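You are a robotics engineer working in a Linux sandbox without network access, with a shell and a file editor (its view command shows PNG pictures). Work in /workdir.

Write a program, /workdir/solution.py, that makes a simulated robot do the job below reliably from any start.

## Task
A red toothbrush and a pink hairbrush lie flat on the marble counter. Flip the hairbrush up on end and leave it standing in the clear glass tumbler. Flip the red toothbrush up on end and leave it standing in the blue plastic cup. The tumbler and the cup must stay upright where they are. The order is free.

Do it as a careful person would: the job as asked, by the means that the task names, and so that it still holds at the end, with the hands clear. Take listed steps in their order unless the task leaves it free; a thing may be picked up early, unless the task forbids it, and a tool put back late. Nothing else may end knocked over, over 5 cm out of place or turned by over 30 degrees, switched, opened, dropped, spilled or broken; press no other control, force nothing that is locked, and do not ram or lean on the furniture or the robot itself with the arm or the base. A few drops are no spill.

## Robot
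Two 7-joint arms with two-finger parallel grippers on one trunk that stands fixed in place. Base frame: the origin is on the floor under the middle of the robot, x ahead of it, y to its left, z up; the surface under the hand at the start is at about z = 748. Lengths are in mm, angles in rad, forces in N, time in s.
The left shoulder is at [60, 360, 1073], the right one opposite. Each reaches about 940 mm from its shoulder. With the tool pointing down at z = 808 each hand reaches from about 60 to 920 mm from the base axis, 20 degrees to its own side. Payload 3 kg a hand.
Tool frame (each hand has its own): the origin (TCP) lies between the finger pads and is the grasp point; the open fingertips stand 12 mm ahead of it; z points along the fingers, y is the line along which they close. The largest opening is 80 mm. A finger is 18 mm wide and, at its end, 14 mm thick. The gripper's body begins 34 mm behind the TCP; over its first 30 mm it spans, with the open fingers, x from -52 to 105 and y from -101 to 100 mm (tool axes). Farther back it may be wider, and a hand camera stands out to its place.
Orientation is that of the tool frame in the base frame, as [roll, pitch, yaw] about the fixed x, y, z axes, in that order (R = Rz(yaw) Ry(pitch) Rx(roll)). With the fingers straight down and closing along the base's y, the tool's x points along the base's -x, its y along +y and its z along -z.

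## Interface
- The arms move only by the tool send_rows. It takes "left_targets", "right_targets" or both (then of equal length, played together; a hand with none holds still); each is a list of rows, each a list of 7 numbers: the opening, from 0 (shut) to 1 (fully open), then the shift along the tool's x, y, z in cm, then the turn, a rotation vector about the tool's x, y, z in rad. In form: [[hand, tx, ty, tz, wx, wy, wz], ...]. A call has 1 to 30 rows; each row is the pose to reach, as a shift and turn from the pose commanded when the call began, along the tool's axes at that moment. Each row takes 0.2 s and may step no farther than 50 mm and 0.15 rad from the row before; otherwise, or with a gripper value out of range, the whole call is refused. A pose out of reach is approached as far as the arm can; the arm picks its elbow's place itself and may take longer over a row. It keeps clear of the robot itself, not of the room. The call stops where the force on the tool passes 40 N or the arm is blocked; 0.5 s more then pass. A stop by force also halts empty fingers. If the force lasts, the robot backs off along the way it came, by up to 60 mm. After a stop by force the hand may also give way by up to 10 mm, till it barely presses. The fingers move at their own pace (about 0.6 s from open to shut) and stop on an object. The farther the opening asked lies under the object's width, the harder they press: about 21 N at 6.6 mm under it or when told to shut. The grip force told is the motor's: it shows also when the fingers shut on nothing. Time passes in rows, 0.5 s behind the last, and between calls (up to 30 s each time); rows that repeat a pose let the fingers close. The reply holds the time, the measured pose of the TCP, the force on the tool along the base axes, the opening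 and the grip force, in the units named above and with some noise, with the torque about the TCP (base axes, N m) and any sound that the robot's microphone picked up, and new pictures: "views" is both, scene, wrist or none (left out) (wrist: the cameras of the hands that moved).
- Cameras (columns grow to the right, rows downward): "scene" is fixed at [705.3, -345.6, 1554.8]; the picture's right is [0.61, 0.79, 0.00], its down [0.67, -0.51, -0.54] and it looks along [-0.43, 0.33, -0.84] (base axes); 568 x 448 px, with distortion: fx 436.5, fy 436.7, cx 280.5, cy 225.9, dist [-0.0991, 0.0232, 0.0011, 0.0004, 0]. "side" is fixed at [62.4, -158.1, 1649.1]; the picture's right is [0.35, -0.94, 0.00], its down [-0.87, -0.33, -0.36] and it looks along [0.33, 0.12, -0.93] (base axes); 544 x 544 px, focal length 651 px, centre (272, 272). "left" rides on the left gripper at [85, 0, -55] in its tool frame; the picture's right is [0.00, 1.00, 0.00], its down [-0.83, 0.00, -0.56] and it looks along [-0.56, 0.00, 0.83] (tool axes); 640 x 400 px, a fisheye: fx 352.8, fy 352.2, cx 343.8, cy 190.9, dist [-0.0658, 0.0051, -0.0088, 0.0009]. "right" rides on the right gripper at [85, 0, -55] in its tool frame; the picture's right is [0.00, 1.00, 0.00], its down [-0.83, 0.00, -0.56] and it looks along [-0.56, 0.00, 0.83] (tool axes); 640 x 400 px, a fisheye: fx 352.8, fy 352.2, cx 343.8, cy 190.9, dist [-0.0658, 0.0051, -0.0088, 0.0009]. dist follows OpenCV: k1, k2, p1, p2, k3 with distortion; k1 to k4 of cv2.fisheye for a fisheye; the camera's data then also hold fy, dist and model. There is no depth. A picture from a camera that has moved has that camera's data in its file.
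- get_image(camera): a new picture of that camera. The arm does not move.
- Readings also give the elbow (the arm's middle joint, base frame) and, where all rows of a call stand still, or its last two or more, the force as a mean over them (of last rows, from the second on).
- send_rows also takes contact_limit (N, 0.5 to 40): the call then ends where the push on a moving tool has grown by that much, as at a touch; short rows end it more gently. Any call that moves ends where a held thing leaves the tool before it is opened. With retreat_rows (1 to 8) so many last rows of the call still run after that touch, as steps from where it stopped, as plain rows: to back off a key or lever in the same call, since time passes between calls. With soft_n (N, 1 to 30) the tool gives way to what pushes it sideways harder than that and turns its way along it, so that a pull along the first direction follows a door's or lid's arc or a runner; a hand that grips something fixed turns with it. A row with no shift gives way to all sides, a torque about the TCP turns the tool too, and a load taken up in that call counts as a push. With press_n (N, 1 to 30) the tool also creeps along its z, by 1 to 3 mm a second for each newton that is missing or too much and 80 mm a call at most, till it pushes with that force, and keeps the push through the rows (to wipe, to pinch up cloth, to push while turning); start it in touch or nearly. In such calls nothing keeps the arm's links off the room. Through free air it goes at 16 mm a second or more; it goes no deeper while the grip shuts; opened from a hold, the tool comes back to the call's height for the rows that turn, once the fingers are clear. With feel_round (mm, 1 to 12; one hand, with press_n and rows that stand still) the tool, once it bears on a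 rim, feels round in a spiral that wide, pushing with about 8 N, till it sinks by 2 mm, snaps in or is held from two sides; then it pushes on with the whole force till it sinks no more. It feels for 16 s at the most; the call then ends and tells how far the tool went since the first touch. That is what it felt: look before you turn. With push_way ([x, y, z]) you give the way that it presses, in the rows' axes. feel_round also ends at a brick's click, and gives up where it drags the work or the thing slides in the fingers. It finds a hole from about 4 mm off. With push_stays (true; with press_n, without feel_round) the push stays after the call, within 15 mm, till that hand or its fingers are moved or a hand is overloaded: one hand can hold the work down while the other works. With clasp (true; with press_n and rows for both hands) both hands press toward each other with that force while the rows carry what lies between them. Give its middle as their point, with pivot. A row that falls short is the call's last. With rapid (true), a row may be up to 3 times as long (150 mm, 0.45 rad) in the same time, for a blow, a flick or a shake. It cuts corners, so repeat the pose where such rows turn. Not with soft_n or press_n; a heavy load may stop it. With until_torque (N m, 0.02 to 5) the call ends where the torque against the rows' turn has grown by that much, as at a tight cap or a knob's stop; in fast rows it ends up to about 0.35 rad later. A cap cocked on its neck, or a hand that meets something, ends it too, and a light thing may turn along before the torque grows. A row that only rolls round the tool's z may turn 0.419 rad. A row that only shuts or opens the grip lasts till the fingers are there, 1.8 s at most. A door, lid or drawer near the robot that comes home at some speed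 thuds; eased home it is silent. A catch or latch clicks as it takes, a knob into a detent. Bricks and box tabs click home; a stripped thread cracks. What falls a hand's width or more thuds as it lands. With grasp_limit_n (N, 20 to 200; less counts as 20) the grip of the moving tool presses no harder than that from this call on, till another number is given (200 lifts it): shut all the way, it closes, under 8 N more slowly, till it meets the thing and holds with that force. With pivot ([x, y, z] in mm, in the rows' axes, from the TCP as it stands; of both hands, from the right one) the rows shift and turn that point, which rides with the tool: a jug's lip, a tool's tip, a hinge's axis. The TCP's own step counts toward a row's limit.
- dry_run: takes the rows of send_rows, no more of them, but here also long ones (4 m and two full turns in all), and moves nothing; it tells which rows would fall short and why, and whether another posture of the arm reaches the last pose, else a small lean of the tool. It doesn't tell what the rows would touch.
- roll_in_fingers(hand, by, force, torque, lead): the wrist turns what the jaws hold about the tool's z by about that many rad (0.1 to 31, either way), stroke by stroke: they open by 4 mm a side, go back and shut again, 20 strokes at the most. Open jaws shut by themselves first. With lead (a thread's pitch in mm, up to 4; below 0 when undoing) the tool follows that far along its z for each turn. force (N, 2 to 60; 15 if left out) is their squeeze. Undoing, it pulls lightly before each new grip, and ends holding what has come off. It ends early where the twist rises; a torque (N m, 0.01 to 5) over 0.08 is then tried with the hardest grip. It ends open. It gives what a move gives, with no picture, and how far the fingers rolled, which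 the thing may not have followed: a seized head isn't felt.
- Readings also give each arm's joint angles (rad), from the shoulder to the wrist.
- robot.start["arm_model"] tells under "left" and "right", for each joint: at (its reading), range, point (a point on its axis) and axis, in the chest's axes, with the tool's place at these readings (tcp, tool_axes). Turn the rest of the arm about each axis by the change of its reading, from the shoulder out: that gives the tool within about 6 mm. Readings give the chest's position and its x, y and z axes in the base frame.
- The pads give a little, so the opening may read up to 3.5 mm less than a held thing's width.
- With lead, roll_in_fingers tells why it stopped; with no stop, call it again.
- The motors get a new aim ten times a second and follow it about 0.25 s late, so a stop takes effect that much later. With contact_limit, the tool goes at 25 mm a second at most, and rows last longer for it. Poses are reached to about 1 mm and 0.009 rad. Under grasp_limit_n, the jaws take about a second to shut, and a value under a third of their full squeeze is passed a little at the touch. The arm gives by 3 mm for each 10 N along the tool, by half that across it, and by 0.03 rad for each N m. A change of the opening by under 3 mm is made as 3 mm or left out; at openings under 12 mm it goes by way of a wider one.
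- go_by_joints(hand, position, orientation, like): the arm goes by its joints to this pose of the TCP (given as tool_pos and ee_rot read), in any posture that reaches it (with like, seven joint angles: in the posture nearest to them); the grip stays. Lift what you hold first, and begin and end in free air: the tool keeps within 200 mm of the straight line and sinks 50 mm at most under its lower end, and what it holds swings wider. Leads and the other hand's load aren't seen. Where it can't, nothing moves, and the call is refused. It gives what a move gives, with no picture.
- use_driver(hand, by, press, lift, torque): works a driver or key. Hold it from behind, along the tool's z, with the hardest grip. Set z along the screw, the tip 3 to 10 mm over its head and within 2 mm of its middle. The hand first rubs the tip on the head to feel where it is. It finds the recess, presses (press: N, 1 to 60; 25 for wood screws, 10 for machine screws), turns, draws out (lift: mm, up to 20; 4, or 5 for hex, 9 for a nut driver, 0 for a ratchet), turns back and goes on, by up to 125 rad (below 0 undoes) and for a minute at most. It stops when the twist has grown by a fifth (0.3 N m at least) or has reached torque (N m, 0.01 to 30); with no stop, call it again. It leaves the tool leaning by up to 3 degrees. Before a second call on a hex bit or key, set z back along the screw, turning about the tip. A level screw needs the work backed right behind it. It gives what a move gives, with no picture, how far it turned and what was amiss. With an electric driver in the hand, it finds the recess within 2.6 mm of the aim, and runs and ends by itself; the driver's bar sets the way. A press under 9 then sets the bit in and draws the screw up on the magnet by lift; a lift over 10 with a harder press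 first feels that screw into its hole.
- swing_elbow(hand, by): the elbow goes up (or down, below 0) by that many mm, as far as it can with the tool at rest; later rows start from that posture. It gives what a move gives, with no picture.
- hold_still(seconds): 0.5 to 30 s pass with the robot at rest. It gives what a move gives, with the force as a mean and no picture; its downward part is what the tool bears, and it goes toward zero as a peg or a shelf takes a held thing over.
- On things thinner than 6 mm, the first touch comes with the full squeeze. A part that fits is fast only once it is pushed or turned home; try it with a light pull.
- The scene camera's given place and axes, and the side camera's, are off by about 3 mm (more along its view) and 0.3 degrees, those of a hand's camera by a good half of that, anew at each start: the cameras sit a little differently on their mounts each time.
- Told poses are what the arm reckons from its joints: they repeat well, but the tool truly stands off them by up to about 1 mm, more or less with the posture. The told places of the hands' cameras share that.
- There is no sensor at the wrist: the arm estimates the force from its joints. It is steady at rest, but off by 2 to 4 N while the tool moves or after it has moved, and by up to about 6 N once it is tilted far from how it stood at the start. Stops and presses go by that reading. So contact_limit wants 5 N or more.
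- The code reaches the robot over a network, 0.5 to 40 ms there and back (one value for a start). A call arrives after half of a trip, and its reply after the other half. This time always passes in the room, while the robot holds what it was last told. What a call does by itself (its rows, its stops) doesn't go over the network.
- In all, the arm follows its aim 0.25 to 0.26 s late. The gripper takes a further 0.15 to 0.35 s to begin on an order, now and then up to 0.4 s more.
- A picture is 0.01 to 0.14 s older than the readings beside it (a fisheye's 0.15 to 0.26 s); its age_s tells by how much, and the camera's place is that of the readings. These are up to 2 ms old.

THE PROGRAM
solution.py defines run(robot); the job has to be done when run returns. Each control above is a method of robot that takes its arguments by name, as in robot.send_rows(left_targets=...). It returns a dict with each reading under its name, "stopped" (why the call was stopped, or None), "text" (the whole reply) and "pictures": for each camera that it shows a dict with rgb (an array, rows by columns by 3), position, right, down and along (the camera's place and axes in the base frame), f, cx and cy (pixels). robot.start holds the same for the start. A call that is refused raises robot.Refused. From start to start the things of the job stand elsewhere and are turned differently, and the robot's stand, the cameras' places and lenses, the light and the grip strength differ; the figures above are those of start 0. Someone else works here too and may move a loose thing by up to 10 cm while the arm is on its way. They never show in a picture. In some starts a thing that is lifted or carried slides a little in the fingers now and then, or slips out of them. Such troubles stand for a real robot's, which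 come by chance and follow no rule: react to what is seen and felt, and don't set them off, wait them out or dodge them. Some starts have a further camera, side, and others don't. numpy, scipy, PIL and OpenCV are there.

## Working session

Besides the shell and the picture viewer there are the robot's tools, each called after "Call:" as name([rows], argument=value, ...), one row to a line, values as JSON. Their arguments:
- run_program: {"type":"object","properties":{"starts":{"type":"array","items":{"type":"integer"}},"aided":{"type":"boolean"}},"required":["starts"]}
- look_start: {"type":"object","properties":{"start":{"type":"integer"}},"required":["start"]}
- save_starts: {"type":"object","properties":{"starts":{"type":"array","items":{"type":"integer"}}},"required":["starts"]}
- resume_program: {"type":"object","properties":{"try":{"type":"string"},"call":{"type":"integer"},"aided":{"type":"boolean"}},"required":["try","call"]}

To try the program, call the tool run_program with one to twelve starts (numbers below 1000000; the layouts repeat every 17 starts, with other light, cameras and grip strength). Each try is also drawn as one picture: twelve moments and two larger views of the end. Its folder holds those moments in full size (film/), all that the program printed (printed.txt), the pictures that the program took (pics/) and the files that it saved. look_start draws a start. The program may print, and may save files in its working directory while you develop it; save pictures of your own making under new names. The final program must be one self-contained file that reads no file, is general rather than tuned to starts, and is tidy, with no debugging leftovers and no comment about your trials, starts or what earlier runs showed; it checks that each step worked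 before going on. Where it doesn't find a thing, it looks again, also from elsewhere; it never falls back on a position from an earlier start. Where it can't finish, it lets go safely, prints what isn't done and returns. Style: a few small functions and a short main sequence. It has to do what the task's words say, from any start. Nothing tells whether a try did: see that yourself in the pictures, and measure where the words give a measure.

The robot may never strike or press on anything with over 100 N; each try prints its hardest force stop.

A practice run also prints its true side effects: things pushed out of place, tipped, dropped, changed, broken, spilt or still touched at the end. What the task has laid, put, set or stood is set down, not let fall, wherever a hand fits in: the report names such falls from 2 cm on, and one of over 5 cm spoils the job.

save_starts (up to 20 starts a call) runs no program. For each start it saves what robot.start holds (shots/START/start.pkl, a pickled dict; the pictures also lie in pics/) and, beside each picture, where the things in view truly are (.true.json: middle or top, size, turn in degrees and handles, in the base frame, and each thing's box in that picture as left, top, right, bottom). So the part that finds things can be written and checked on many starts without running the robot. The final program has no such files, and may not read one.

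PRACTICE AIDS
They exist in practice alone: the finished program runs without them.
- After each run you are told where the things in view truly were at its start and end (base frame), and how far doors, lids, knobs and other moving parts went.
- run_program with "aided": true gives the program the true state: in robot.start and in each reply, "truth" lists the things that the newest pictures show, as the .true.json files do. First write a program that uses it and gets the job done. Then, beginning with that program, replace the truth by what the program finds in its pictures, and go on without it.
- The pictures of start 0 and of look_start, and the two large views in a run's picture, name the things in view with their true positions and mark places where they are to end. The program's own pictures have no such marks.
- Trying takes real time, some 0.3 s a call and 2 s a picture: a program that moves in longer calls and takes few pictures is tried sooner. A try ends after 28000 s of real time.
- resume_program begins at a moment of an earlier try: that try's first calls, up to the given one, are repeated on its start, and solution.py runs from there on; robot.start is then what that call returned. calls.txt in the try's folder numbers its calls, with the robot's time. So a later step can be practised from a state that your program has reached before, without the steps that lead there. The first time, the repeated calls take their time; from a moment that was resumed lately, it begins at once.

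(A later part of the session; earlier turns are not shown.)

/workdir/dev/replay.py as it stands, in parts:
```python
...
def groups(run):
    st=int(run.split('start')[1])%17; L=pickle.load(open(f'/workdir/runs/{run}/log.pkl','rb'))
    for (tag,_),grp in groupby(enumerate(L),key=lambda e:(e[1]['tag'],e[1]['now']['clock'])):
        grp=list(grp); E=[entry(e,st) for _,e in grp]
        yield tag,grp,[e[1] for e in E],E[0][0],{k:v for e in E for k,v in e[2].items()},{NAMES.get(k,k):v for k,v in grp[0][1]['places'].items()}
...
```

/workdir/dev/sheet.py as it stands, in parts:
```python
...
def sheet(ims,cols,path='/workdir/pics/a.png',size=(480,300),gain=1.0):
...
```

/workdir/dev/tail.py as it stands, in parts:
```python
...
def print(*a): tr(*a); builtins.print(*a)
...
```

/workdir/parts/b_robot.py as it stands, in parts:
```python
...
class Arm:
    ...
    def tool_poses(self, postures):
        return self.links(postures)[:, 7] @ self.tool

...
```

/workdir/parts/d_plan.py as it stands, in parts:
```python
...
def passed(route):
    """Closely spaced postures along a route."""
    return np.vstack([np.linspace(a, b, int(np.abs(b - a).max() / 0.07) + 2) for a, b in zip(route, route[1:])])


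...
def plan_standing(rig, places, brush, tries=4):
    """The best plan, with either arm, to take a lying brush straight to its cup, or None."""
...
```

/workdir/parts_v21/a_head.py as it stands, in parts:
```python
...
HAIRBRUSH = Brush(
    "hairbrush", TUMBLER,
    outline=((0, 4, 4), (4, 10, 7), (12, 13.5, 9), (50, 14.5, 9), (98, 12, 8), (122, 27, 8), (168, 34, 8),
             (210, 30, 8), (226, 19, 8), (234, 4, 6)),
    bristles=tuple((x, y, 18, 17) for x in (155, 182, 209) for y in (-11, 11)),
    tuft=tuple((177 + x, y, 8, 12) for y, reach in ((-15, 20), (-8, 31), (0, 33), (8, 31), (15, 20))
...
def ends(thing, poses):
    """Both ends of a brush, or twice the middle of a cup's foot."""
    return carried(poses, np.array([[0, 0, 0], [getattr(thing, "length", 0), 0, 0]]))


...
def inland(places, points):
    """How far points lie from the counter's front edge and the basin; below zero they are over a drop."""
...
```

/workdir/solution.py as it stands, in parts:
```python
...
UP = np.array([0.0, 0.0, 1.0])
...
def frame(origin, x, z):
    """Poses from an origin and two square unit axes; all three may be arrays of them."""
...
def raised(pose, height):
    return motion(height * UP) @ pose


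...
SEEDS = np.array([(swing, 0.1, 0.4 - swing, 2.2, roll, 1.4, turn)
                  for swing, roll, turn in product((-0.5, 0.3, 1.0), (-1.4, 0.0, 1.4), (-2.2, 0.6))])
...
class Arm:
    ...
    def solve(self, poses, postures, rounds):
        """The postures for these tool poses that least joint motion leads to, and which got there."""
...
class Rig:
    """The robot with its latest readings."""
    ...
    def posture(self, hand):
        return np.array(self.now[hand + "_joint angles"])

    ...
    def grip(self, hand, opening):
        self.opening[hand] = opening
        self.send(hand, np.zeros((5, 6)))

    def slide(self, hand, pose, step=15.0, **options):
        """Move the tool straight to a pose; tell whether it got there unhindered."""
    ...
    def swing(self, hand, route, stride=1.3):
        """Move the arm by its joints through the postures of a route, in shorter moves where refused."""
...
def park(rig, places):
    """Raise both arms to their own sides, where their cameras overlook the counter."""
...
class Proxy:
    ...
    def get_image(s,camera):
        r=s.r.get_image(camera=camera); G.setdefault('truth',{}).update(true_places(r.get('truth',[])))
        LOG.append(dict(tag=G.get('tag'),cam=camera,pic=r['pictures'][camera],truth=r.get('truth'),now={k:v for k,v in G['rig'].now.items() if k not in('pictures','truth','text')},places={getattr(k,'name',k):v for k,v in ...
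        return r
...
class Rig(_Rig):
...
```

Call:
run_program(starts=[100,101,102,103,104,105,106,107,108,109,110,111], aided=true)

```text
start 100: the program ran to its end; ended at 157 s after 110 calls; force stops 0; side effects: none; picture: runs/026_start100/film.png
truly, at the start (base frame, mm): hairbrush middle [522.0, 292.0, 768.0], turned 114.0 degrees; tumbler top [508.0, -31.0, 760.0], turned 160.0 degrees; toothbrush middle [583.0, -193.0, 756.0], turned 34.0 degrees; beaker top [608.0, -333.0, 752.0], turned 173.0 degrees; plastic cup middle [608.0, -333.0, 798.0], turned 173.0 degrees; tumbler middle [508.0, -31.0, 794.0], turned 160.0 degrees
truly, at the end (base frame, mm): hairbrush middle [533.0, -16.0, 865.0], turned 31.0 degrees; tumbler top [508.0, -31.0, 760.0], turned 160.0 degrees; toothbrush middle [625.0, -338.0, 838.0], turned -17.0 degrees; beaker top [608.0, -333.0, 752.0], turned 173.0 degrees
truly, parts that move: top vanity drawer slides from 0 (shut) to 575 (open) mm: 0 at the start, 0 to 0 on the way, 0 at the end; second vanity drawer slides from 0 (shut) to 575 (open) mm: 0 at the start, 0 to 0 on the way, 0 at the end; third vanity drawer slides from 0 (shut) to 575 (open) mm: 0 at the start, 0 to 0 on the way, 0 at the end; socket switch turns from -7 (shut) to 7 (open) degrees: -7 at the start, -7 to -7 on the way, -7 at the end; towel ring turns from 0 (shut) to 100 (open) degrees: 0 at the start, 0 to 0 on the way, 0 at the end
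Setback: the brush slipped out of the fingers.
Done: the toothbrush stands in the plastic cup.
Done: the hairbrush stands in the tumbler.

start 101: the program ran to its end; ended at 120 s after 87 calls; force stops 0; side effects: none; picture: runs/026_start101/film.png
truly, at the start (base frame, mm): hairbrush middle [574.0, 280.0, 768.0], turned 88.0 degrees; tumbler top [440.0, -10.0, 760.0], turned -158.0 degrees; toothbrush middle [472.0, -399.0, 756.0], turned -58.0 degrees; beaker top [625.0, 0.0, 752.0], turned 147.0 degrees; plastic cup middle [625.0, 0.0, 798.0], turned 147.0 degrees; tumbler middle [440.0, -10.0, 794.0], turned -158.0 degrees; top vanity drawer middle [698.0, -233.0, 653.0], slid to 0.0 (shut 0.0, open 575.0); blue cloth middle [809.0, -384.0, 749.0], its own corners [[662.0, -529.0, 749.0], [943.0, -531.0, 749.0], [951.0, -248.0, 749.0], [670.0, -245.0, 749.0]], 100% lying open
truly, at the end (base frame, mm): hairbrush middle [462.0, 8.0, 865.0], turned 39.0 degrees; tumbler top [440.0, -10.0, 760.0], turned -158.0 degrees; toothbrush middle [616.0, 16.0, 838.0], turned 124.0 degrees; beaker top [625.0, 0.0, 752.0], turned 147.0 degrees
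truly, parts that move: top vanity drawer slides from 0 (shut) to 575 (open) mm: 0 at the start, 0 to 0 on the way, 0 at the end; second vanity drawer slides from 0 (shut) to 575 (open) mm: 0 at the start, 0 to 0 on the way, 0 at the end; soap pump bottle pump slides from 0 (shut) to 13 (open) mm: -0 at the start, -0 to -0 on the way, -0 at the end; third vanity drawer slides from 0 (shut) to 575 (open) mm: 0 at the start, 0 to 0 on the way, 0 at the end; pop-up drain stopper slides from 0 (shut) to 10 (open) mm: -0 at the start, -0 to -0 on the way, -0 at the end
Done: the toothbrush stands in the plastic cup.
Done: the hairbrush stands in the tumbler.

start 102: the program ran to its end; ended at 201 s after 138 calls; force stops 0; side effects: none; picture: runs/026_start102/film.png
truly, at the start (base frame, mm): hairbrush middle [401.0, 42.0, 768.0], turned -18.0 degrees; tumbler top [442.0, -230.0, 760.0], turned -19.0 degrees; toothbrush middle [323.0, -176.0, 756.0], turned -66.0 degrees; beaker top [551.0, -220.0, 752.0], turned -90.0 degrees; tumbler middle [442.0, -230.0, 794.0], turned -19.0 degrees; plastic cup middle [551.0, -220.0, 798.0], turned -90.0 degrees; soap pump bottle pump middle [897.0, -60.0, 906.0], slid to -0.0 (shut 0.0, open 13.0); blue cloth middle [609.0, -434.0, 749.0], its own corners [[462.0, -579.0, 749.0], [743.0, -581.0, 749.0], [751.0, -298.0, 749.0], [470.0, -295.0, 749.0]], 100% lying open; lid middle [895.0, -185.0, 949.0], turned -80.0 degrees; top vanity drawer middle [498.0, -283.0, 653.0], slid to 0.0 (shut 0.0, open 575.0); soap pump bottle middle [900.0, -70.0, 816.0], turned -75.0 degrees; bar of soap middle [785.0, -200.0, 772.0], turned -81.0 degrees; mouthwash bottle middle [895.0, -185.0, 854.0], turned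 -80.0 degrees; soap dish middle [785.0, -200.0, 760.0], turned -85.0 degrees; spray bottle trigger middle [833.0, -517.0, 973.0], turned to -0.0 degrees (shut 0.0, open 20.0)
truly, at the end (base frame, mm): hairbrush middle [450.0, -258.0, 865.0], turned -73.0 degrees; tumbler top [442.0, -230.0, 760.0], turned -19.0 degrees; toothbrush middle [542.0, -236.0, 838.0], turned -108.0 degrees; beaker top [551.0, -220.0, 752.0], turned -90.0 degrees
truly, parts that move: soap pump bottle pump slides from 0 (shut) to 13 (open) mm: -0 at the start, -0 to -0 on the way, -0 at the end; top vanity drawer slides from 0 (shut) to 575 (open) mm: 0 at the start, 0 to 0 on the way, 0 at the end; spray bottle trigger turns from 0 (shut) to 20 (open) degrees: -0 at the start, -0 to -0 on the way, -0 at the end; second vanity drawer slides from 0 (shut) to 575 (open) mm: 0 at the start, 0 to 0 on the way, 0 at the end; socket switch turns from -7 (shut) to 7 (open) degrees: -7 at the start, -7 to -7 on the way, -7 at the end; third vanity drawer slides from 0 (shut) to 575 (open) mm: 0 at the start, 0 to 0 on the way, 0 at the end
Setback: the toothbrush no longer lies where it did.
Done: the toothbrush stands in the plastic cup.
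Done: the hairbrush stands in the tumbler.

start 103: the program ran to its end; ended at 153 s after 108 calls; force stops 0; side effects: none; picture: runs/026_start103/film.png
truly, at the start (base frame, mm): hairbrush middle [342.0, 251.0, 768.0], turned -90.0 degrees; tumbler top [462.0, 90.0, 760.0], turned 136.0 degrees; toothbrush middle [266.0, 88.0, 756.0], turned -97.0 degrees; beaker top [377.0, -112.0, 752.0], turned -169.0 degrees; plastic cup middle [377.0, -112.0, 798.0], turned -169.0 degrees; tumbler middle [462.0, 90.0, 794.0], turned 136.0 degrees; lid middle [895.0, -185.0, 949.0], turned -80.0 degrees; bar of soap middle [785.0, -200.0, 772.0], turned -81.0 degrees; soap pump bottle pump middle [897.0, -60.0, 906.0], slid to -0.0 (shut 0.0, open 13.0); soap dish middle [785.0, -200.0, 760.0], turned -85.0 degrees; tap lever middle [848.0, 497.0, 844.0], turned to -0.0 degrees (shut 0.0, open 40.0); mouthwash bottle middle [895.0, -185.0, 854.0], turned -80.0 degrees; top vanity drawer middle [498.0, -283.0, 653.0], slid to 0.0 (shut 0.0, open 575.0); tap temperature dial middle [867.0, 496.0, 836.0], turned to 0.0 degrees (shut 0.0, open 90.0)
truly, at the end (base frame, mm): hairbrush middle [486.0, 74.0, 865.0], turned -37.0 degrees; tumbler top [461.0, 90.0, 760.0], turned 136.0 degrees; toothbrush middle [362.0, -102.0, 838.0], turned 147.0 degrees; beaker top [377.0, -112.0, 752.0], turned -169.0 degrees; socket switch middle [620.0, -585.0, 1147.0], turned to -7.0 degrees (shut -7.0, open 7.0)
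truly, parts that move: soap pump bottle pump slides from 0 (shut) to 13 (open) mm: -0 at the start, -0 to -0 on the way, -0 at the end; tap lever turns from 0 (shut) to 40 (open) degrees: -0 at the start, -0 to -0 on the way, -0 at the end; top vanity drawer slides from 0 (shut) to 575 (open) mm: 0 at the start, 0 to 0 on the way, 0 at the end; tap temperature dial turns from 0 (shut) to 90 (open) degrees: 0 at the start, 0 to 0 on the way, 0 at the end; socket switch turns from -7 (shut) to 7 (open) degrees: -7 at the start, -7 to -7 on the way, -7 at the end; second vanity drawer slides from 0 (shut) to 575 (open) mm: 0 at the start, 0 to 0 on the way, 0 at the end
Setback: the toothbrush no longer lies where it did.
Done: the toothbrush stands in the plastic cup.
Done: the hairbrush stands in the tumbler.

start 104: the program ran to its end; ended at 117 s after 84 calls; force stops 0; side effects: none; picture: runs/026_start104/film.png
truly, at the start (base frame, mm): hairbrush middle [272.0, 180.0, 768.0], turned -111.0 degrees; tumbler top [474.0, 120.0, 760.0], turned -72.0 degrees; toothbrush middle [309.0, 1.0, 756.0], turned -174.0 degrees; beaker top [402.0, -215.0, 752.0], turned 29.0 degrees; plastic cup middle [402.0, -215.0, 798.0], turned 29.0 degrees; tumbler middle [474.0, 120.0, 794.0], turned -72.0 degrees; blue cloth middle [609.0, -384.0, 749.0], its own corners [[462.0, -529.0, 749.0], [743.0, -531.0, 749.0], [751.0, -248.0, 749.0], [469.0, -245.0, 749.0]], 100% lying open; tap lever middle [848.0, 547.0, 844.0], turned to -0.0 degrees (shut 0.0, open 40.0); top vanity drawer middle [498.0, -233.0, 653.0], slid to 0.0 (shut 0.0, open 575.0); bar of soap middle [785.0, -150.0, 772.0], turned -81.0 degrees; tap temperature dial middle [867.0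, 546.0, 836.0], turned to 0.0 degrees (shut 0.0, open 90.0); lid middle [895.0, -135.0, 949.0], turned -80.0 degrees; spray bottle trigger middle [833.0, -467.0, 973.0], turned to -0.0 degrees (shut 0.0, open 20.0); soap dish middle [785.0, -150.0, 760.0], turned -85.0 degrees; sponge middle [798.0, -287.0, 764.0]
truly, at the end (base frame, mm): hairbrush middle [502.0, 113.0, 865.0], turned -13.0 degrees; tumbler top [474.0, 120.0, 760.0], turned -73.0 degrees; toothbrush middle [387.0, -205.0, 838.0], turned 144.0 degrees; beaker top [402.0, -215.0, 752.0], turned 29.0 degrees; plastic cup middle [402.0, -215.0, 798.0], turned 29.0 degrees
truly, parts that move: tap lever turns from 0 (shut) to 40 (open) degrees: -0 at the start, -0 to -0 on the way, -0 at the end; top vanity drawer slides from 0 (shut) to 575 (open) mm: 0 at the start, 0 to 0 on the way, 0 at the end; tap temperature dial turns from 0 (shut) to 90 (open) degrees: 0 at the start, 0 to 0 on the way, 0 at the end; spray bottle trigger turns from 0 (shut) to 20 (open) degrees: -0 at the start, -0 to -0 on the way, -0 at the end; soap pump bottle pump slides from 0 (shut) to 13 (open) mm: -0 at the start, -0 to -0 on the way, -0 at the end; socket switch turns from -7 (shut) to 7 (open) degrees: -7 at the start, -7 to -7 on the way, -7 at the end; second vanity drawer slides from 0 (shut) to 575 (open) mm: 0 at the start, 0 to 0 on the way, 0 at the end
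Done: the toothbrush stands in the plastic cup.
Done: the hairbrush stands in the tumbler.

start 105: the program ran to its end; ended at 160 s after 116 calls; force stops 0; side effects: none; picture: runs/026_start105/film.png
truly, at the start (base frame, mm): hairbrush middle [323.0, 138.0, 768.0], turned -79.0 degrees; tumbler top [463.0, 116.0, 760.0], turned 129.0 degrees; toothbrush middle [384.0, -161.0, 756.0], turned 26.0 degrees; beaker top [387.0, -355.0, 752.0], turned 45.0 degrees; plastic cup middle [387.0, -355.0, 798.0], turned 45.0 degrees; tumbler middle [463.0, 116.0, 794.0], turned 129.0 degrees; blue cloth middle [659.0, -384.0, 749.0], its own corners [[512.0, -529.0, 749.0], [793.0, -531.0, 749.0], [801.0, -248.0, 749.0], [519.0, -245.0, 749.0]], 100% lying open; top vanity drawer middle [548.0, -233.0, 653.0], slid to 0.0 (shut 0.0, open 575.0)
truly, at the end (base frame, mm): hairbrush middle [491.0, 108.0, 865.0], turned -17.0 degrees; tumbler top [463.0, 116.0, 760.0], turned 129.0 degrees; toothbrush middle [388.0, -373.0, 838.0], turned -93.0 degrees; beaker top [387.0, -355.0, 752.0], turned 46.0 degrees; plastic cup middle [387.0, -355.0, 798.0], turned 46.0 degrees
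truly, parts that move: top vanity drawer slides from 0 (shut) to 575 (open) mm: 0 at the start, 0 to 0 on the way, 0 at the end; second vanity drawer slides from 0 (shut) to 575 (open) mm: 0 at the start, 0 to 0 on the way, 0 at the end; spray bottle trigger turns from 0 (shut) to 20 (open) degrees: -0 at the start, -0 to -0 on the way, -0 at the end; third vanity drawer slides from 0 (shut) to 575 (open) mm: 0 at the start, 0 to 0 on the way, 0 at the end; socket switch turns from -7 (shut) to 7 (open) degrees: -7 at the start, -7 to -7 on the way, -7 at the end; tap lever turns from 0 (shut) to 40 (open) degrees: -0 at the start, -0 to -0 on the way, -0 at the end; tap temperature dial turns from 0 (shut) to 90 (open) degrees: 0 at the start, 0 to 0 on the way, 0 at the end; pop-up drain stopper slides from 0 (shut) to 10 (open) mm: -0 at the start, -0 to -0 on the way, -0 at the end
Done: the toothbrush stands in the plastic cup.
Done: the hairbrush stands in the tumbler.

start 106: the program ran to its end; ended at 1185 s after 562 calls; force stops 0; side effects: none; picture: runs/026_start106/film.png
truly, at the start (base frame, mm): hairbrush middle [335.0, 391.0, 768.0], turned 84.0 degrees; tumbler top [296.0, -56.0, 760.0], turned 38.0 degrees; toothbrush middle [334.0, -291.0, 756.0], turned 165.0 degrees; beaker top [434.0, -102.0, 752.0], turned 39.0 degrees; plastic cup middle [434.0, -102.0, 798.0], turned 39.0 degrees; tumbler middle [296.0, -56.0, 794.0], turned 38.0 degrees; blue cloth middle [609.0, -384.0, 749.0], its own corners [[462.0, -529.0, 749.0], [743.0, -531.0, 749.0], [751.0, -248.0, 749.0], [469.0, -245.0, 749.0]], 100% lying open; top vanity drawer middle [498.0, -233.0, 653.0], slid to 0.0 (shut 0.0, open 575.0); bar of soap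 middle [785.0, -150.0, 772.0], turned -81.0 degrees; soap dish middle [785.0, -150.0, 760.0], turned -85.0 degrees; tap lever middle [848.0, 547.0, 844.0], turned to -0.0 degrees (shut 0.0, open 40.0); sponge middle [798.0, -287.0, 764.0]; tap temperature dial middle [867.0, 546.0, 836.0], turned to 0.0 degrees (shut 0.0, open 90.0); soap pump bottle pump middle [897.0, -11.0, 906.0], slid to -0.0 (shut 0.0, open 13.0); pop-up drain stopper middle [770.0, 387.0, 614.0], slid to -0.0 (shut 0.0, open 10.0)
truly, at the end (base frame, mm): hairbrush middle [677.0, 397.0, 641.0], turned 26.0 degrees; tumbler top [296.0, -56.0, 760.0], turned 38.0 degrees; toothbrush middle [420.0, -113.0, 838.0], turned -142.0 degrees; beaker top [434.0, -102.0, 752.0], turned 39.0 degrees; socket switch middle [620.0, -535.0, 1147.0], turned to -7.0 degrees (shut -7.0, open 7.0)
truly, parts that move: top vanity drawer slides from 0 (shut) to 575 (open) mm: 0 at the start, 0 to 0 on the way, 0 at the end; tap lever turns from 0 (shut) to 40 (open) degrees: -0 at the start, -0 to -0 on the way, -0 at the end; tap temperature dial turns from 0 (shut) to 90 (open) degrees: 0 at the start, 0 to 0 on the way, 0 at the end; soap pump bottle pump slides from 0 (shut) to 13 (open) mm: -0 at the start, -0 to -0 on the way, -0 at the end; pop-up drain stopper slides from 0 (shut) to 10 (open) mm: -0 at the start, -0 to -0 on the way, -0 at the end; socket switch turns from -7 (shut) to 7 (open) degrees: -7 at the start, -7 to -7 on the way, -7 at the end; second vanity drawer slides from 0 (shut) to 575 (open) mm: 0 at the start, 0 to 0 on the way, 0 at the end; third vanity drawer slides from 0 (shut) to 575 (open) mm: 0 at the start, 0 to 0 on the way, 0 at the end
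Setback: the toothbrush slipped out of the fingers.
Setback: the left arm was stopped: stopped (left hand): the held thing left the tool; the commanded pose is now the measured one.
Setback: the hairbrush no longer lies where it did.
Setback: the hairbrush no longer lies where it did.
Setback: the hairbrush no longer lies where it did.
Setback: the hairbrush no longer lies where it did.
Setback: the hairbrush no longer lies where it did.
Setback: the hairbrush no longer lies where it did.
Setback: the hairbrush no longer lies where it did.
Setback: the hairbrush no longer lies where it did.
Setback: the hairbrush no longer lies where it did.
Setback: the hairbrush no longer lies where it did.
Setback: the hairbrush no longer lies where it did.
Setback: the hairbrush no longer lies where it did.
Setback: the hairbrush no longer lies where it did.
Setback: the hairbrush no longer lies where it did.
Setback: the hairbrush no longer lies where it did.
Setback: the hairbrush no longer lies where it did.
Setback: the hairbrush no longer lies where it did.
Setback: the hairbrush no longer lies where it did.
Setback: the hairbrush no longer lies where it did.
Setback: the hairbrush no longer lies where it did.
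Setback: the hairbrush no longer lies where it did.
Done: the toothbrush stands in the plastic cup.
Not done: the hairbrush was not seen standing in the tumbler.

start 107: the program ran to its end; ended at 168 s after 112 calls; force stops 0; side effects: none; picture: runs/026_start107/film.png
truly, at the start (base frame, mm): hairbrush middle [434.0, 494.0, 768.0], turned 99.0 degrees; tumbler top [273.0, 0.0, 760.0], turned -13.0 degrees; toothbrush middle [358.0, -212.0, 756.0], turned -63.0 degrees; beaker top [391.0, -53.0, 752.0], turned -16.0 degrees; tap lever middle [848.0, 497.0, 844.0], turned to -0.0 degrees (shut 0.0, open 40.0); plastic cup middle [391.0, -53.0, 798.0], turned -16.0 degrees; tap temperature dial middle [867.0, 496.0, 836.0], turned to 0.0 degrees (shut 0.0, open 90.0); lid middle [895.0, -185.0, 949.0], turned -80.0 degrees; soap pump bottle pump middle [897.0, -60.0, 906.0], slid to -0.0 (shut 0.0, open 13.0); bar of soap middle [785.0, -200.0, 772.0], turned -81.0 degrees; pop-up drain stopper middle [770.0, 337.0, 614.0], slid to -0.0 (shut 0.0, open 10.0); soap dish middle [785.0, -200.0, 760.0], turned -85.0 degrees; tumbler middle [273.0, 0.0, 794.0], turned -13.0 degrees; green cloth middle [688.0, 672.0, 760.0], its own corners [[697.0, 760.0, 752.0], [746.0, 717.0, 754.0], [712.0, 767.0, 752.0], [668.0, 701.0, 757.0]], 21% lying open; mouthwash bottle middle [895.0, -185.0, 854.0], turned -80.0 degrees; soap pump bottle middle [900.0, -70.0, 816.0], turned -75.0 degrees
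truly, at the end (base frame, mm): hairbrush middle [300.0, 10.0, 865.0], turned 22.0 degrees; tumbler top [273.0, 0.0, 760.0], turned -13.0 degrees; toothbrush middle [400.0, -37.0, 838.0], turned 58.0 degrees; beaker top [391.0, -53.0, 752.0], turned -16.0 degrees
truly, parts that move: tap lever turns from 0 (shut) to 40 (open) degrees: -0 at the start, -0 to -0 on the way, -0 at the end; tap temperature dial turns from 0 (shut) to 90 (open) degrees: 0 at the start, 0 to 0 on the way, 0 at the end; soap pump bottle pump slides from 0 (shut) to 13 (open) mm: -0 at the start, -0 to -0 on the way, -0 at the end; pop-up drain stopper slides from 0 (shut) to 10 (open) mm: -0 at the start, -0 to -0 on the way, -0 at the end; towel ring turns from 0 (shut) to 100 (open) degrees: 0 at the start, 0 to 0 on the way, 0 at the end
Setback: the brush slipped out of the fingers.
Done: the toothbrush stands in the plastic cup.
Done: the hairbrush stands in the tumbler.

start 108: the program ran to its end; ended at 186 s after 135 calls; force stops 0; side effects: none; picture: runs/026_start108/film.png
truly, at the start (base frame, mm): hairbrush middle [358.0, 277.0, 768.0], turned -52.0 degrees; tumbler top [287.0, -151.0, 760.0], turned -150.0 degrees; toothbrush middle [396.0, -167.0, 756.0], turned -100.0 degrees; beaker top [404.0, -393.0, 752.0], turned -177.0 degrees; plastic cup middle [404.0, -393.0, 798.0], turned -177.0 degrees; socket switch middle [620.0, -535.0, 1147.0], turned to -7.0 degrees (shut -7.0, open 7.0); tumbler middle [287.0, -151.0, 794.0], turned -150.0 degrees; blue cloth middle [609.0, -384.0, 749.0], its own corners [[462.0, -529.0, 749.0], [743.0, -531.0, 749.0], [751.0, -248.0, 749.0], [470.0, -245.0, 749.0]], 100% lying open; soap pump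 bottle pump middle [897.0, -10.0, 906.0], slid to -0.0 (shut 0.0, open 13.0)
truly, at the end (base frame, mm): hairbrush middle [294.0, -179.0, 865.0], turned -74.0 degrees; tumbler top [287.0, -151.0, 760.0], turned -150.0 degrees; toothbrush middle [394.0, -408.0, 838.0], turned -127.0 degrees; beaker top [405.0, -393.0, 752.0], turned -178.0 degrees; socket switch middle [620.0, -535.0, 1147.0], turned to -7.0 degrees (shut -7.0, open 7.0); plastic cup middle [405.0, -393.0, 798.0], turned -178.0 degrees
truly, parts that move: socket switch turns from -7 (shut) to 7 (open) degrees: -7 at the start, -7 to -7 on the way, -7 at the end; soap pump bottle pump slides from 0 (shut) to 13 (open) mm: -0 at the start, -0 to -0 on the way, -0 at the end; top vanity drawer slides from 0 (shut) to 575 (open) mm: 0 at the start, 0 to 0 on the way, 0 at the end; second vanity drawer slides from 0 (shut) to 575 (open) mm: 0 at the start, 0 to 0 on the way, 0 at the end; third vanity drawer slides from 0 (shut) to 575 (open) mm: 0 at the start, 0 to 0 on the way, 0 at the end; pop-up drain stopper slides from 0 (shut) to 10 (open) mm: -0 at the start, -0 to -0 on the way, -0 at the end; spray bottle trigger turns from 0 (shut) to 20 (open) degrees: -0 at the start, -0 to -0 on the way, -0 at the end
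Setback: the toothbrush no longer lies where it did.
Done: the toothbrush stands in the plastic cup.
Done: the hairbrush stands in the tumbler.

start 109: the program ran to its end; ended at 169 s after 111 calls; force stops 0; side effects: none; picture: runs/026_start109/film.png
truly, at the start (base frame, mm): hairbrush middle [425.0, 393.0, 768.0], turned -141.0 degrees; tumbler top [458.0, -112.0, 760.0], turned 21.0 degrees; toothbrush middle [304.0, -292.0, 756.0], turned -76.0 degrees; beaker top [513.0, 0.0, 752.0], turned -22.0 degrees; plastic cup middle [513.0, 0.0, 798.0], turned -22.0 degrees; tumbler middle [458.0, -112.0, 794.0], turned 21.0 degrees; blue cloth middle [659.0, -384.0, 749.0], its own corners [[512.0, -529.0, 749.0], [793.0, -531.0, 749.0], [801.0, -248.0, 749.0], [519.0, -245.0, 749.0]], 100% lying open; lid middle [945.0, -135.0, 949.0], turned -80.0 degrees; bar of soap middle [835.0, -150.0, 772.0], turned -81.0 degrees; spray bottle trigger middle [883.0, -467.0, 973.0], turned to -0.0 degrees (shut 0.0, open 20.0); sponge middle [848.0, -287.0, 764.0]; soap dish middle [835.0, -150.0, 760.0], turned -85.0 degrees; toothbrush middle [925.0, -336.0, 846.0], turned 134.0 degrees; top vanity drawer middle [548.0, -233.0, 653.0], slid to 0.0 (shut 0.0, open 575.0); mouthwash bottle middle [945.0, -135.0, 854.0], turned -80.0 degrees; soap pump bottle pump middle [947.0, -11.0, 906.0], slid to -0.0 (shut 0.0, open 13.0)
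truly, at the end (base frame, mm): hairbrush middle [435.0, -130.0, 865.0], turned -141.0 degrees; tumbler top [458.0, -112.0, 760.0], turned 21.0 degrees; toothbrush middle [518.0, 17.0, 838.0], turned 74.0 degrees; beaker top [513.0, 0.0, 752.0], turned -22.0 degrees
truly, parts that move: spray bottle trigger turns from 0 (shut) to 20 (open) degrees: -0 at the start, -0 to -0 on the way, -0 at the end; top vanity drawer slides from 0 (shut) to 575 (open) mm: 0 at the start, 0 to 0 on the way, 0 at the end; soap pump bottle pump slides from 0 (shut) to 13 (open) mm: -0 at the start, -0 to -0 on the way, -0 at the end; towel ring turns from 0 (shut) to 100 (open) degrees: 0 at the start, 0 to 0 on the way, 0 at the end; socket switch turns from -7 (shut) to 7 (open) degrees: -7 at the start, -7 to -7 on the way, -7 at the end; pop-up drain stopper slides from 0 (shut) to 10 (open) mm: -0 at the start, -0 to -0 on the way, -0 at the end; second vanity drawer slides from 0 (shut) to 575 (open) mm: 0 at the start, 0 to 0 on the way, 0 at the end
Setback: the brush slipped out of the fingers.
Done: the toothbrush stands in the plastic cup.
Done: the hairbrush stands in the tumbler.

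start 110: the program ran to its end; ended at 129 s after 88 calls; force stops 0; side effects: none; picture: runs/026_start110/film.png
truly, at the start (base frame, mm): hairbrush middle [294.0, 583.0, 768.0], turned -104.0 degrees; tumbler top [425.0, 282.0, 760.0], turned -25.0 degrees; toothbrush middle [240.0, -190.0, 756.0], turned -87.0 degrees; beaker top [303.0, 165.0, 752.0], turned -159.0 degrees; plastic cup middle [303.0, 165.0, 798.0], turned -159.0 degrees; tumbler middle [425.0, 282.0, 794.0], turned -25.0 degrees; soap pump bottle pump middle [897.0, -11.0, 906.0], slid to -0.0 (shut 0.0, open 13.0); bar of soap middle [785.0, -150.0, 772.0], turned -81.0 degrees; soap dish middle [785.0, -150.0, 760.0], turned -85.0 degrees; lid middle [895.0, -135.0, 949.0], turned -80.0 degrees; soap pump bottle middle [900.0, -20.0, 816.0], turned -75.0 degrees; mouthwash bottle middle [895.0, -135.0, 854.0], turned -80.0 degrees; top vanity drawer middle [498.0, -233.0, 653.0], slid to 0.0 (shut 0.0, open 575.0)
truly, at the end (base frame, mm): hairbrush middle [415.0, 255.0, 865.0], turned -107.0 degrees; tumbler top [425.0, 282.0, 760.0], turned -25.0 degrees; toothbrush middle [300.0, 183.0, 838.0], turned 90.0 degrees; beaker top [303.0, 165.0, 752.0], turned -159.0 degrees; socket switch middle [620.0, -535.0, 1147.0], turned to -7.0 degrees (shut -7.0, open 7.0); tumbler middle [425.0, 282.0, 794.0], turned -25.0 degrees
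truly, parts that move: soap pump bottle pump slides from 0 (shut) to 13 (open) mm: -0 at the start, -0 to -0 on the way, -0 at the end; top vanity drawer slides from 0 (shut) to 575 (open) mm: 0 at the start, 0 to 0 on the way, 0 at the end; socket switch turns from -7 (shut) to 7 (open) degrees: -7 at the start, -7 to -7 on the way, -7 at the end; second vanity drawer slides from 0 (shut) to 575 (open) mm: 0 at the start, 0 to 0 on the way, 0 at the end; third vanity drawer slides from 0 (shut) to 575 (open) mm: 0 at the start, 0 to 0 on the way, 0 at the end; towel ring turns from 0 (shut) to 100 (open) degrees: 0 at the start, 0 to 0 on the way, 0 at the end
Done: the toothbrush stands in the plastic cup.
Done: the hairbrush stands in the tumbler.

start 111: the program ran to its end; ended at 256 s after 169 calls; force stops 0; side effects: none; picture: runs/026_start111/film.png
truly, at the start (base frame, mm): hairbrush middle [336.0, 467.0, 768.0], turned -53.0 degrees; tumbler top [407.0, 118.0, 760.0], turned -132.0 degrees; toothbrush middle [294.0, -202.0, 756.0], turned -11.0 degrees; beaker top [260.0, -97.0, 752.0], turned 98.0 degrees; lid middle [895.0, -135.0, 949.0], turned -80.0 degrees; bar of soap middle [785.0, -150.0, 772.0], turned -81.0 degrees; soap pump bottle pump middle [897.0, -11.0, 906.0], slid to -0.0 (shut 0.0, open 13.0); soap dish middle [785.0, -150.0, 760.0], turned -85.0 degrees; mouthwash bottle middle [895.0, -135.0, 854.0], turned -80.0 degrees; soap pump bottle middle [900.0, -20.0, 816.0], turned -75.0 degrees; sponge middle [798.0, -287.0, 764.0]; toothbrush middle [875.0, -336.0, 846.0], turned 134.0 degrees; blue cloth middle [609.0, -384.0, 749.0], its own corners [[462.0, -529.0, 749.0], [743.0, -531.0, 749.0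], [751.0, -248.0, 749.0], [469.0, -245.0, 749.0]], 100% lying open; tap lever middle [848.0, 547.0, 844.0], turned to -0.0 degrees (shut 0.0, open 40.0); toothbrush cup middle [890.0, -355.0, 798.0], turned -70.0 degrees; spray bottle trigger middle [833.0, -467.0, 973.0], turned to -0.0 degrees (shut 0.0, open 20.0)
truly, at the end (base frame, mm): hairbrush middle [399.0, 90.0, 865.0], turned -99.0 degrees; tumbler top [407.0, 118.0, 760.0], turned -132.0 degrees; toothbrush middle [270.0, -112.0, 838.0], turned -55.0 degrees; beaker top [259.0, -96.0, 752.0], turned 98.0 degrees
truly, parts that move: soap pump bottle pump slides from 0 (shut) to 13 (open) mm: -0 at the start, -0 to -0 on the way, -0 at the end; tap lever turns from 0 (shut) to 40 (open) degrees: -0 at the start, -0 to -0 on the way, -0 at the end; spray bottle trigger turns from 0 (shut) to 20 (open) degrees: -0 at the start, -0 to -0 on the way, -0 at the end; socket switch turns from -7 (shut) to 7 (open) degrees: -7 at the start, -7 to -7 on the way, -7 at the end; towel ring turns from 0 (shut) to 100 (open) degrees: 0 at the start, 0 to 0 on the way, 0 at the end; pop-up drain stopper slides from 0 (shut) to 10 (open) mm: -0 at the start, -0 to -0 on the way, -0 at the end
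Setback: the toothbrush no longer lies where it did.
Setback: the toothbrush slipped out of the fingers.
Setback: the toothbrush slipped out of the fingers.
Done: the toothbrush stands in the plastic cup.
Done: the hairbrush stands in the tumbler.
```

```bash
cd /workdir && awk '/PLAN hairbrush/{p=1} p' runs/026_start106/trace.txt | grep -v 'survey \(tooth\|plast\|tumbl\)' | cut -c1-200 | head -32; for s in 100 107 109 111; do echo == $s; grep -B3 -A3 "slipped" runs/026_start$s/trace.txt | cut -c1-170 | grep -v survey; done; export OMP_NUM_THREADS=1 OPENBLAS_NUM_THREADS=1; cat > /tmp/a.py <<'E'
__name__='x'; exec(open('/workdir/dev/replay.py').read())
ims=[]; k=0
for n,(tag,grp,views,rig,pl,places) in enumerate(groups('026_start106')):
    T=[x for g in grp for x in g[1]['truth'] if x['name']=='hairbrush']
    if T and T[0]['centre'][2]<700:
        k+=1
        if k==1: print(T[0])
        for v,g in zip(views,grp): ims.append((v.picture['rgb']*1.5,tag+' '+g[1]['cam']))
        if len(ims)>=8: break
sheet(ims[:9],3,'/tmp/s.png',(520,340))
E
python /tmp/a.py
```

```text
 103.4 PLAN hairbrush left stand cost 9.0 d 170 tilt 8 side 1 toward 18 cpu 1.6
 118.3  watcher at [ 151. -250.  309.] cpu 0.2
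 118.3    aim m0.90 d1 err [-1.  2.  0.  1.  2.  0.]
 122.2    aim m0.77 d2 err [-2.  3.  0.  3.  3.  0.]
 127.6  pick None w 67.2
 130.1    stopped go_by_joints stopped (left hand): the held thing left the tool; the commanded pose is now the measured one
 130.1    posture off [-0.44 -0.29 -0.26  0.29  0.13 -0.43 -0.14]
 132.0 Setback: the left arm was stopped: stopped (left hand): the held thing left the tool; the commanded pose is now the measured one.
 133.1  lay_back None w 0.0
 139.3    let_go hairb OK n33 m0.47 e0.07 [ 106. -434.  757.] (array([0.39, 0.92, 0.  ]), 'roll 0') d743 err [-465. -779.    0. -584. -667.    0.]
 153.1    survey hairb NO n34 m0.33 e0.04 [492. 341. 757.] (array([0.92, 0.39, 0.  ]), 'roll 0') d865 err [-79.  -5.   0. -74. -16.   0.]
 170.8    survey hairb OK n34 m0.38 e0.15 [455. 351. 760.] (array([0.97, 0.21, 0.12]), 'roll -116') d858 err [-117.    5.    3. -100.  -49.   32.]
 170.8 SURVEY missing [] cpu 26.3
 170.8 PLAN hairbrush left stand cost 9.8 d 125 tilt 8 side 1 toward 18 cpu 1.4
 195.7  watcher at [ 123. -201.  387.] cpu 0.3
 195.7    aim m0.24 d25 err [-95.   5.   3. -77. -58.  32.]
 195.7 Setback: the hairbrush no longer lies where it did.
 201.1    let_go hairb NO n32 m0.31 e0.01 [ 244. -433.  757.] (array([-0.35,  0.94,  0.  ]), 'roll 0') d811 err [-328. -778.    0. -621. -662.    0.]
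 216.1    survey hairb NO n34 m0.32 e0.04 [492. 340. 757.] (array([0.92, 0.39, 0.  ]), 'roll 0') d52 err [-80.  -5.   0. -75. -16.   0.]
 232.4    survey hairb OK n34 m0.39 e0.15 [454. 349. 760.] (array([0.97, 0.22, 0.12]), 'roll -116') d3 err [-118.    4.    3. -102.  -47.   32.]
 232.4 SURVEY missing [] cpu 24.7
 232.4 PLAN hairbrush left stand cost 10.4 d 123 tilt 0 side 1 toward 18 cpu 1.3
 259.1  watcher at [ 151. -251.  309.] cpu 0.3
 259.1    aim m0.30 d38 err [-82.  -8.   3. -71. -41.  32.]
 259.1 Setback: the hairbrush no longer lies where it did.
 264.6    let_go hairb OK n34 m0.45 e0.08 [  83. -421.  757.] (array([0.53, 0.85, 0.  ]), 'roll 0') d855 err [-489. -767.    0. -574. -671.    0.]
 282.2    survey hairb OK n34 m0.34 e0.04 [492. 341. 757.] (array([0.92, 0.39, 0.  ]), 'roll 0') d865 err [-80.  -5.   0. -74. -16.   0.]
 282.2 SURVEY missing [] cpu 12.6
 282.2 PLAN hairbrush left stand cost 9.9 d 166 tilt -8 side 1 toward 18 cpu 2.0
 309.1  watcher at [ 205. -343.  365.] cpu 0.3
 309.1    aim m0.04 d24 err [-78.  -2.   0. -83.   7.   0.]
 309.1    aim m0.26 d51 err [-68.  29.   0. -71.  34.   0.]
== 100
  84.2    aim m0.84 d3 err [1. 5. 0. 0. 4. 0.]
  89.7  pick None w 67.2
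  89.7    stopped send_rows stopped in row 4 (left hand): the held thing left the tool; the commanded pose is now the measured one
  92.7 Setback: the brush slipped out of the fingers.
  98.7    let_go hairb OK n2 m0.72 e0.37 [570. 188. 757.] (array([-0.45,  0.89,  0.  ]), 'roll 0') d8 err [ 1.  3.  0. -1.  2.  0.]
== 107
  89.9    aim m0.86 d2 err [-1.  4.  0.  1.  4.  0.]
  95.2  pick None w 67.1
  95.2    stopped send_rows stopped in row 5 (left hand): the held thing left the tool; the commanded pose is now the measured one
  99.2 Setback: the brush slipped out of the fingers.
 105.2    let_go hairb OK n33 m0.51 e0.15 [451. 381. 757.] (array([-0.16,  0.99,  0.  ]), 'roll 0') d2 err [2. 4. 0. 1. 4. 0.]
== 109
  88.3    aim m0.94 d2 err [-3. -2.  0. -2. -3.  0.]
  93.7  pick None w 67.3
  93.7    stopped send_rows stopped in row 9 (right hand): the held thing left the tool; the commanded pose is now the measured one
  98.8 Setback: the brush slipped out of the fingers.
 105.5    let_go hairb OK n2 m0.80 e0.26 [509. 479. 757.] (array([-0.56, -0.83,  0.  ]), 'roll 0') d54 err [-4. -3.  0. -5. -3.  0.]
== 111
  76.3    aim m0.44 d3 err [ 4. -5.  0.  6.  4.  0.]
  80.9  pick None w 7.9
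  80.9    stopped send_rows stopped in row 9 (right hand): the held thing left the tool; the commanded pose is now the measured one
  83.1 Setback: the toothbrush slipped out of the fingers.
  88.8    let_go tooth OK n10 m0.78 e0.12 [ 339. -288.  753.] (array([ 0.99, -0.14,  0.  ]), 'roll 0') d89 err [2. 1. 0. 2. 3. 0.]
--
 126.7    stopped send_rows stopped in row 5 (right hand): the force on the tool changed by as much as was asked; the commanded pose now l
 131.1  pick None w 8.8
 131.1    stopped send_rows stopped in row 7 (right hand): the held thing left the tool; the commanded pose is now the measured one
 132.8 Setback: the toothbrush slipped out of the fingers.
 138.7    let_go tooth OK n2 m0.81 e0.51 [ 362. -272.  753.] (array([ 0.97, -0.26,  0.  ]), 'roll 0') d28 err [ 2.  2.  0.  2. -0.  0.]
{'name': 'hairbrush', 'centre': [677.0, 397.0, 641.0], 'size': [234.0, 68.0, 40.0], 'yaw': 26.0, 'tilt': 7, 'foot_top_z': [607.0, 675.0], 'handles': [[613.0, 366.0, 638.0]]}
```

View /tmp/s.png

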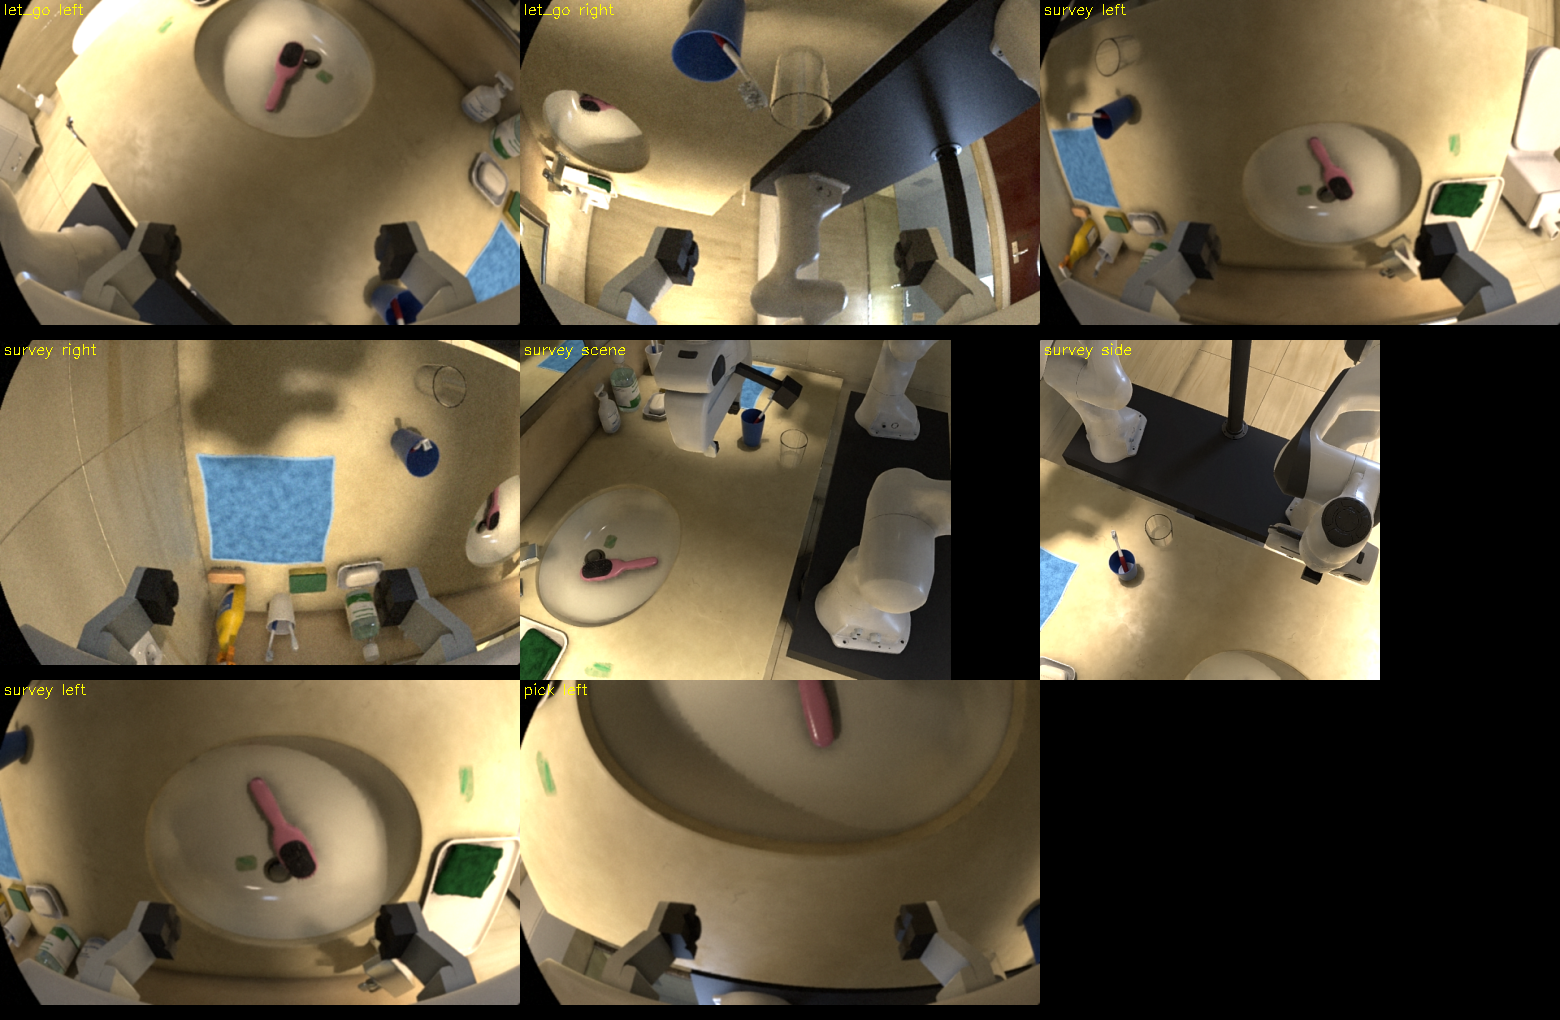

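```bash
cd /workdir && export OMP_NUM_THREADS=1 OPENBLAS_NUM_THREADS=1; cat dev/simjob.py; cat > /tmp/a.py <<'E'
__name__='x'; exec(open('/workdir/dev/replay.py').read())
for n,(tag,grp,views,rig,pl,places) in enumerate(groups('026_start106')):
    if tag=='pick' and grp[0][1]['now']['clock']>110: break
b=HAIRBRUSH
p=plan_standing(rig,places,b); arm=rig.arms[p.hand]
print(p.hand,p.cost,np.array(p.carry),p.above)
P=passed([p.above,*p.carry]); M=ends(b,arm.tool_poses(P)@p.hold).mean(1)
print(np.c_[M,inland(places,M)].round())
E
python /tmp/a.py
```

```text
"""Whole job on the planner alone, with things scattered at random."""
exec(open('/workdir/dev/load.py').read())
CORNER={i:(x,y) for i,(x,y) in enumerate([(462,-579),(462,-579),(462,-529),(512,-529),(462,-529),(462,-579),(462,-529),(512,-529),(462,-529),(462,-529),(562,-629),(462,-529),(512,-529),(562,-529),(712,-579),(712,-679),(662,-529)])}
class Fake(Rig):
    def put(s,h,q):
        T=s.arms[h].tool_poses(q[None])[0]; s.now=dict(s.now); s.now[h+'_joint angles']=q; s.now[h+'_tool_pos']=T[:3,3]; s.now[h+'_ee_rot']=Rotation.from_matrix(T[:3,:3]).as_euler('xyz')
    def swing(s,h,route): s.put(h,route[-1])
    def grip(s,h,o): s.opening[h]=o; s.now=dict(s.now); s.now[h+'_width']=o
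def scatter(pl,rng):
    for t in CUPS+BRUSHES:
        if rng.random()>(0.7 if t in BRUSHES else 0.3): continue
        for _ in range(100):
            m=motion(ends(t,pl[t]).mean(0)); d=heading(np.array(rng.uniform(0,7)))*rng.uniform(30,130 if t is TOOTHBRUSH else 100)
            p=m@motion(d,UP*rng.normal(0,0.5))@np.linalg.inv(m)@pl[t]
            B=placed(raised(p,12),t.balls) if t in BRUSHES else placed(p,np.array([[0,0,45,42.]]))
            c=pl[CLOTH][:3,3]; e=ends(t,p)
            if Room(pl,[t]).gap(B)>2 and inland(pl,e.mean(0))>(45 if t in CUPS else 25) and e[:,1].min()>c[1]+30 and e[:,0].max()<c[0]+230: pl[t]=p; break
def scenario(seed):
    i=seed%17; _,pl=shot(i); rig=Fake(R); pl[CLOTH]=motion((CORNER[i][0]+6,CORNER[i][1]+3,COUNTER)); rng=np.random.default_rng(seed)
    if seed>=17: scatter(pl,rng)
    return rig,pl,rng
def job(seed):
    rig,pl,rng=scenario(seed); out=[]; t0=time.time()
    try:
        park(rig,{})
        for k in range(6):
            park(rig,pl)
            if all(stands(pl,b) for b in BRUSHES): break
            p=next_plan(rig,pl,[])
            if p is None: out.append('NONE '+','.join(b.name for b in BRUSHES if not stands(pl,b))); break
            b=p.brush; w=''; rig.grip(p.hand,b.opening); travel(rig,pl,OTHER[p.hand],ALOFT); travel(rig,pl,p.hand,p.above)
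            if p.carry:
                post_watcher(rig,pl,p); o=OTHER[p.hand]
                w='NOWATCH' if np.allclose(rig.posture(o),ALOFT) else 'w%.0f'%np.linalg.norm((rig.pose(o)@CAMERA)[:3,3]-pl[b.cup][:3,3]-150*UP)
                mid=ends(b,rig.arms[p.hand].tool_poses(passed([p.above,*p.carry]))@p.hold).mean(1); w+=' in%.0f n%d'%(inland(pl,mid).min(),len(mid))
            out.append('%s %s %s %.1f %s'%(b.name[0],p.hand[0],'stand' if p.carry else 'SHIFT',p.cost,w))
            rig.put(p.hand,p.sweep[-1])
            pl[b]=standing_pose(b,pl[b.cup],p.toward+rng.normal(0,0.15),np.radians(b.repose),b.heel+5,0) if p.carry else p.goal
    except Setback as e: out.append('SETBACK %s'%e)
    print(seed,'t%.0f'%(time.time()-t0),' | '.join(out),flush=True)
if __name__=='__main__':
    for s in sys.argv[1:]: job(int(s))
left 8.991318826681901 [[ 1.51  0.04 -0.08  2.35 -1.26  1.49 -0.74]] [ 0.52 -0.6  -1.12  2.98 -0.71  0.68 -1.57]
[[335. 392. 877. 129.]
 [343. 388. 878. 137.]
 [353. 381. 881. 140.]
 [365. 371. 885. 129.]
 [377. 357. 891. 118.]
 [390. 339. 899. 107.]
 [402. 316. 907.  99.]
 [413. 289. 916.  96.]
 [420. 256. 926.  99.]
 [424. 219. 936. 111.]
 [423. 178. 947. 132.]
 [415. 134. 957. 161.]
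 [401.  87. 966. 195.]
 [378.  39. 975. 172.]
 [348.  -8. 983. 142.]
 [309. -53. 991. 103.]]
```

```bash
cd /workdir && cat parts/*.py > solution.py && cat >> solution.py <<'E'


def run(robot):
    import pickle
    np.set_printoptions(precision=1,suppress=True,linewidth=200)
    rig=Rig(robot); park(rig,{}); hand='left'; arm=rig.arms[hand]; out=[]
    mid=np.array([662.,393.,0]); rig.grip(hand,12.)
    for dx,dy in ((0,0),(-40,0),(-80,0),(-110,0),(-140,0),(40,-30),(80,-60),(0,-50),(0,-100),(0,-135),(0,-170),(0,50),(0,100),(0,135),(0,170)):
        x=np.array([-1.,0,0]) if abs(dx)>abs(dy) or dy==0 else np.array([0,-np.sign(dy),0])
        if dx<0: x=-x
        pose=frame(mid+(dx,dy,800),x,-UP)
        q,ok=arm.solve(np.tile(pose,(len(SEEDS)+1,1,1)),np.vstack([rig.posture(hand),SEEDS]),30)
        if not ok.any(): print('no',dx,dy); continue
        q=q[ok]; q=q[np.argmin(np.abs(q-rig.posture(hand)).sum(1))]
        rig.slide(hand,raised(rig.pose(hand),60)) if out else None
        rig.robot=robot; rig.opening[hand]=12.
        rig.swing(hand,[q])
        rig.slide(hand,raised(pose,-195),step=8,contact_limit=7)
        p=rig.pose(hand); out.append(p); print(dx,dy,'tips',p[:3,3]-mid-(0,0,12+748),rig.now['left_ft_force'],rig.now['left_moment'],bool(rig.now['stopped']))
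        rig.slide(hand,pose)
    pickle.dump(out,open('probe.pkl','wb'))
    views=[robot.get_image(camera=c) for c in('left','scene')]
E
```

```text
(no output)
```

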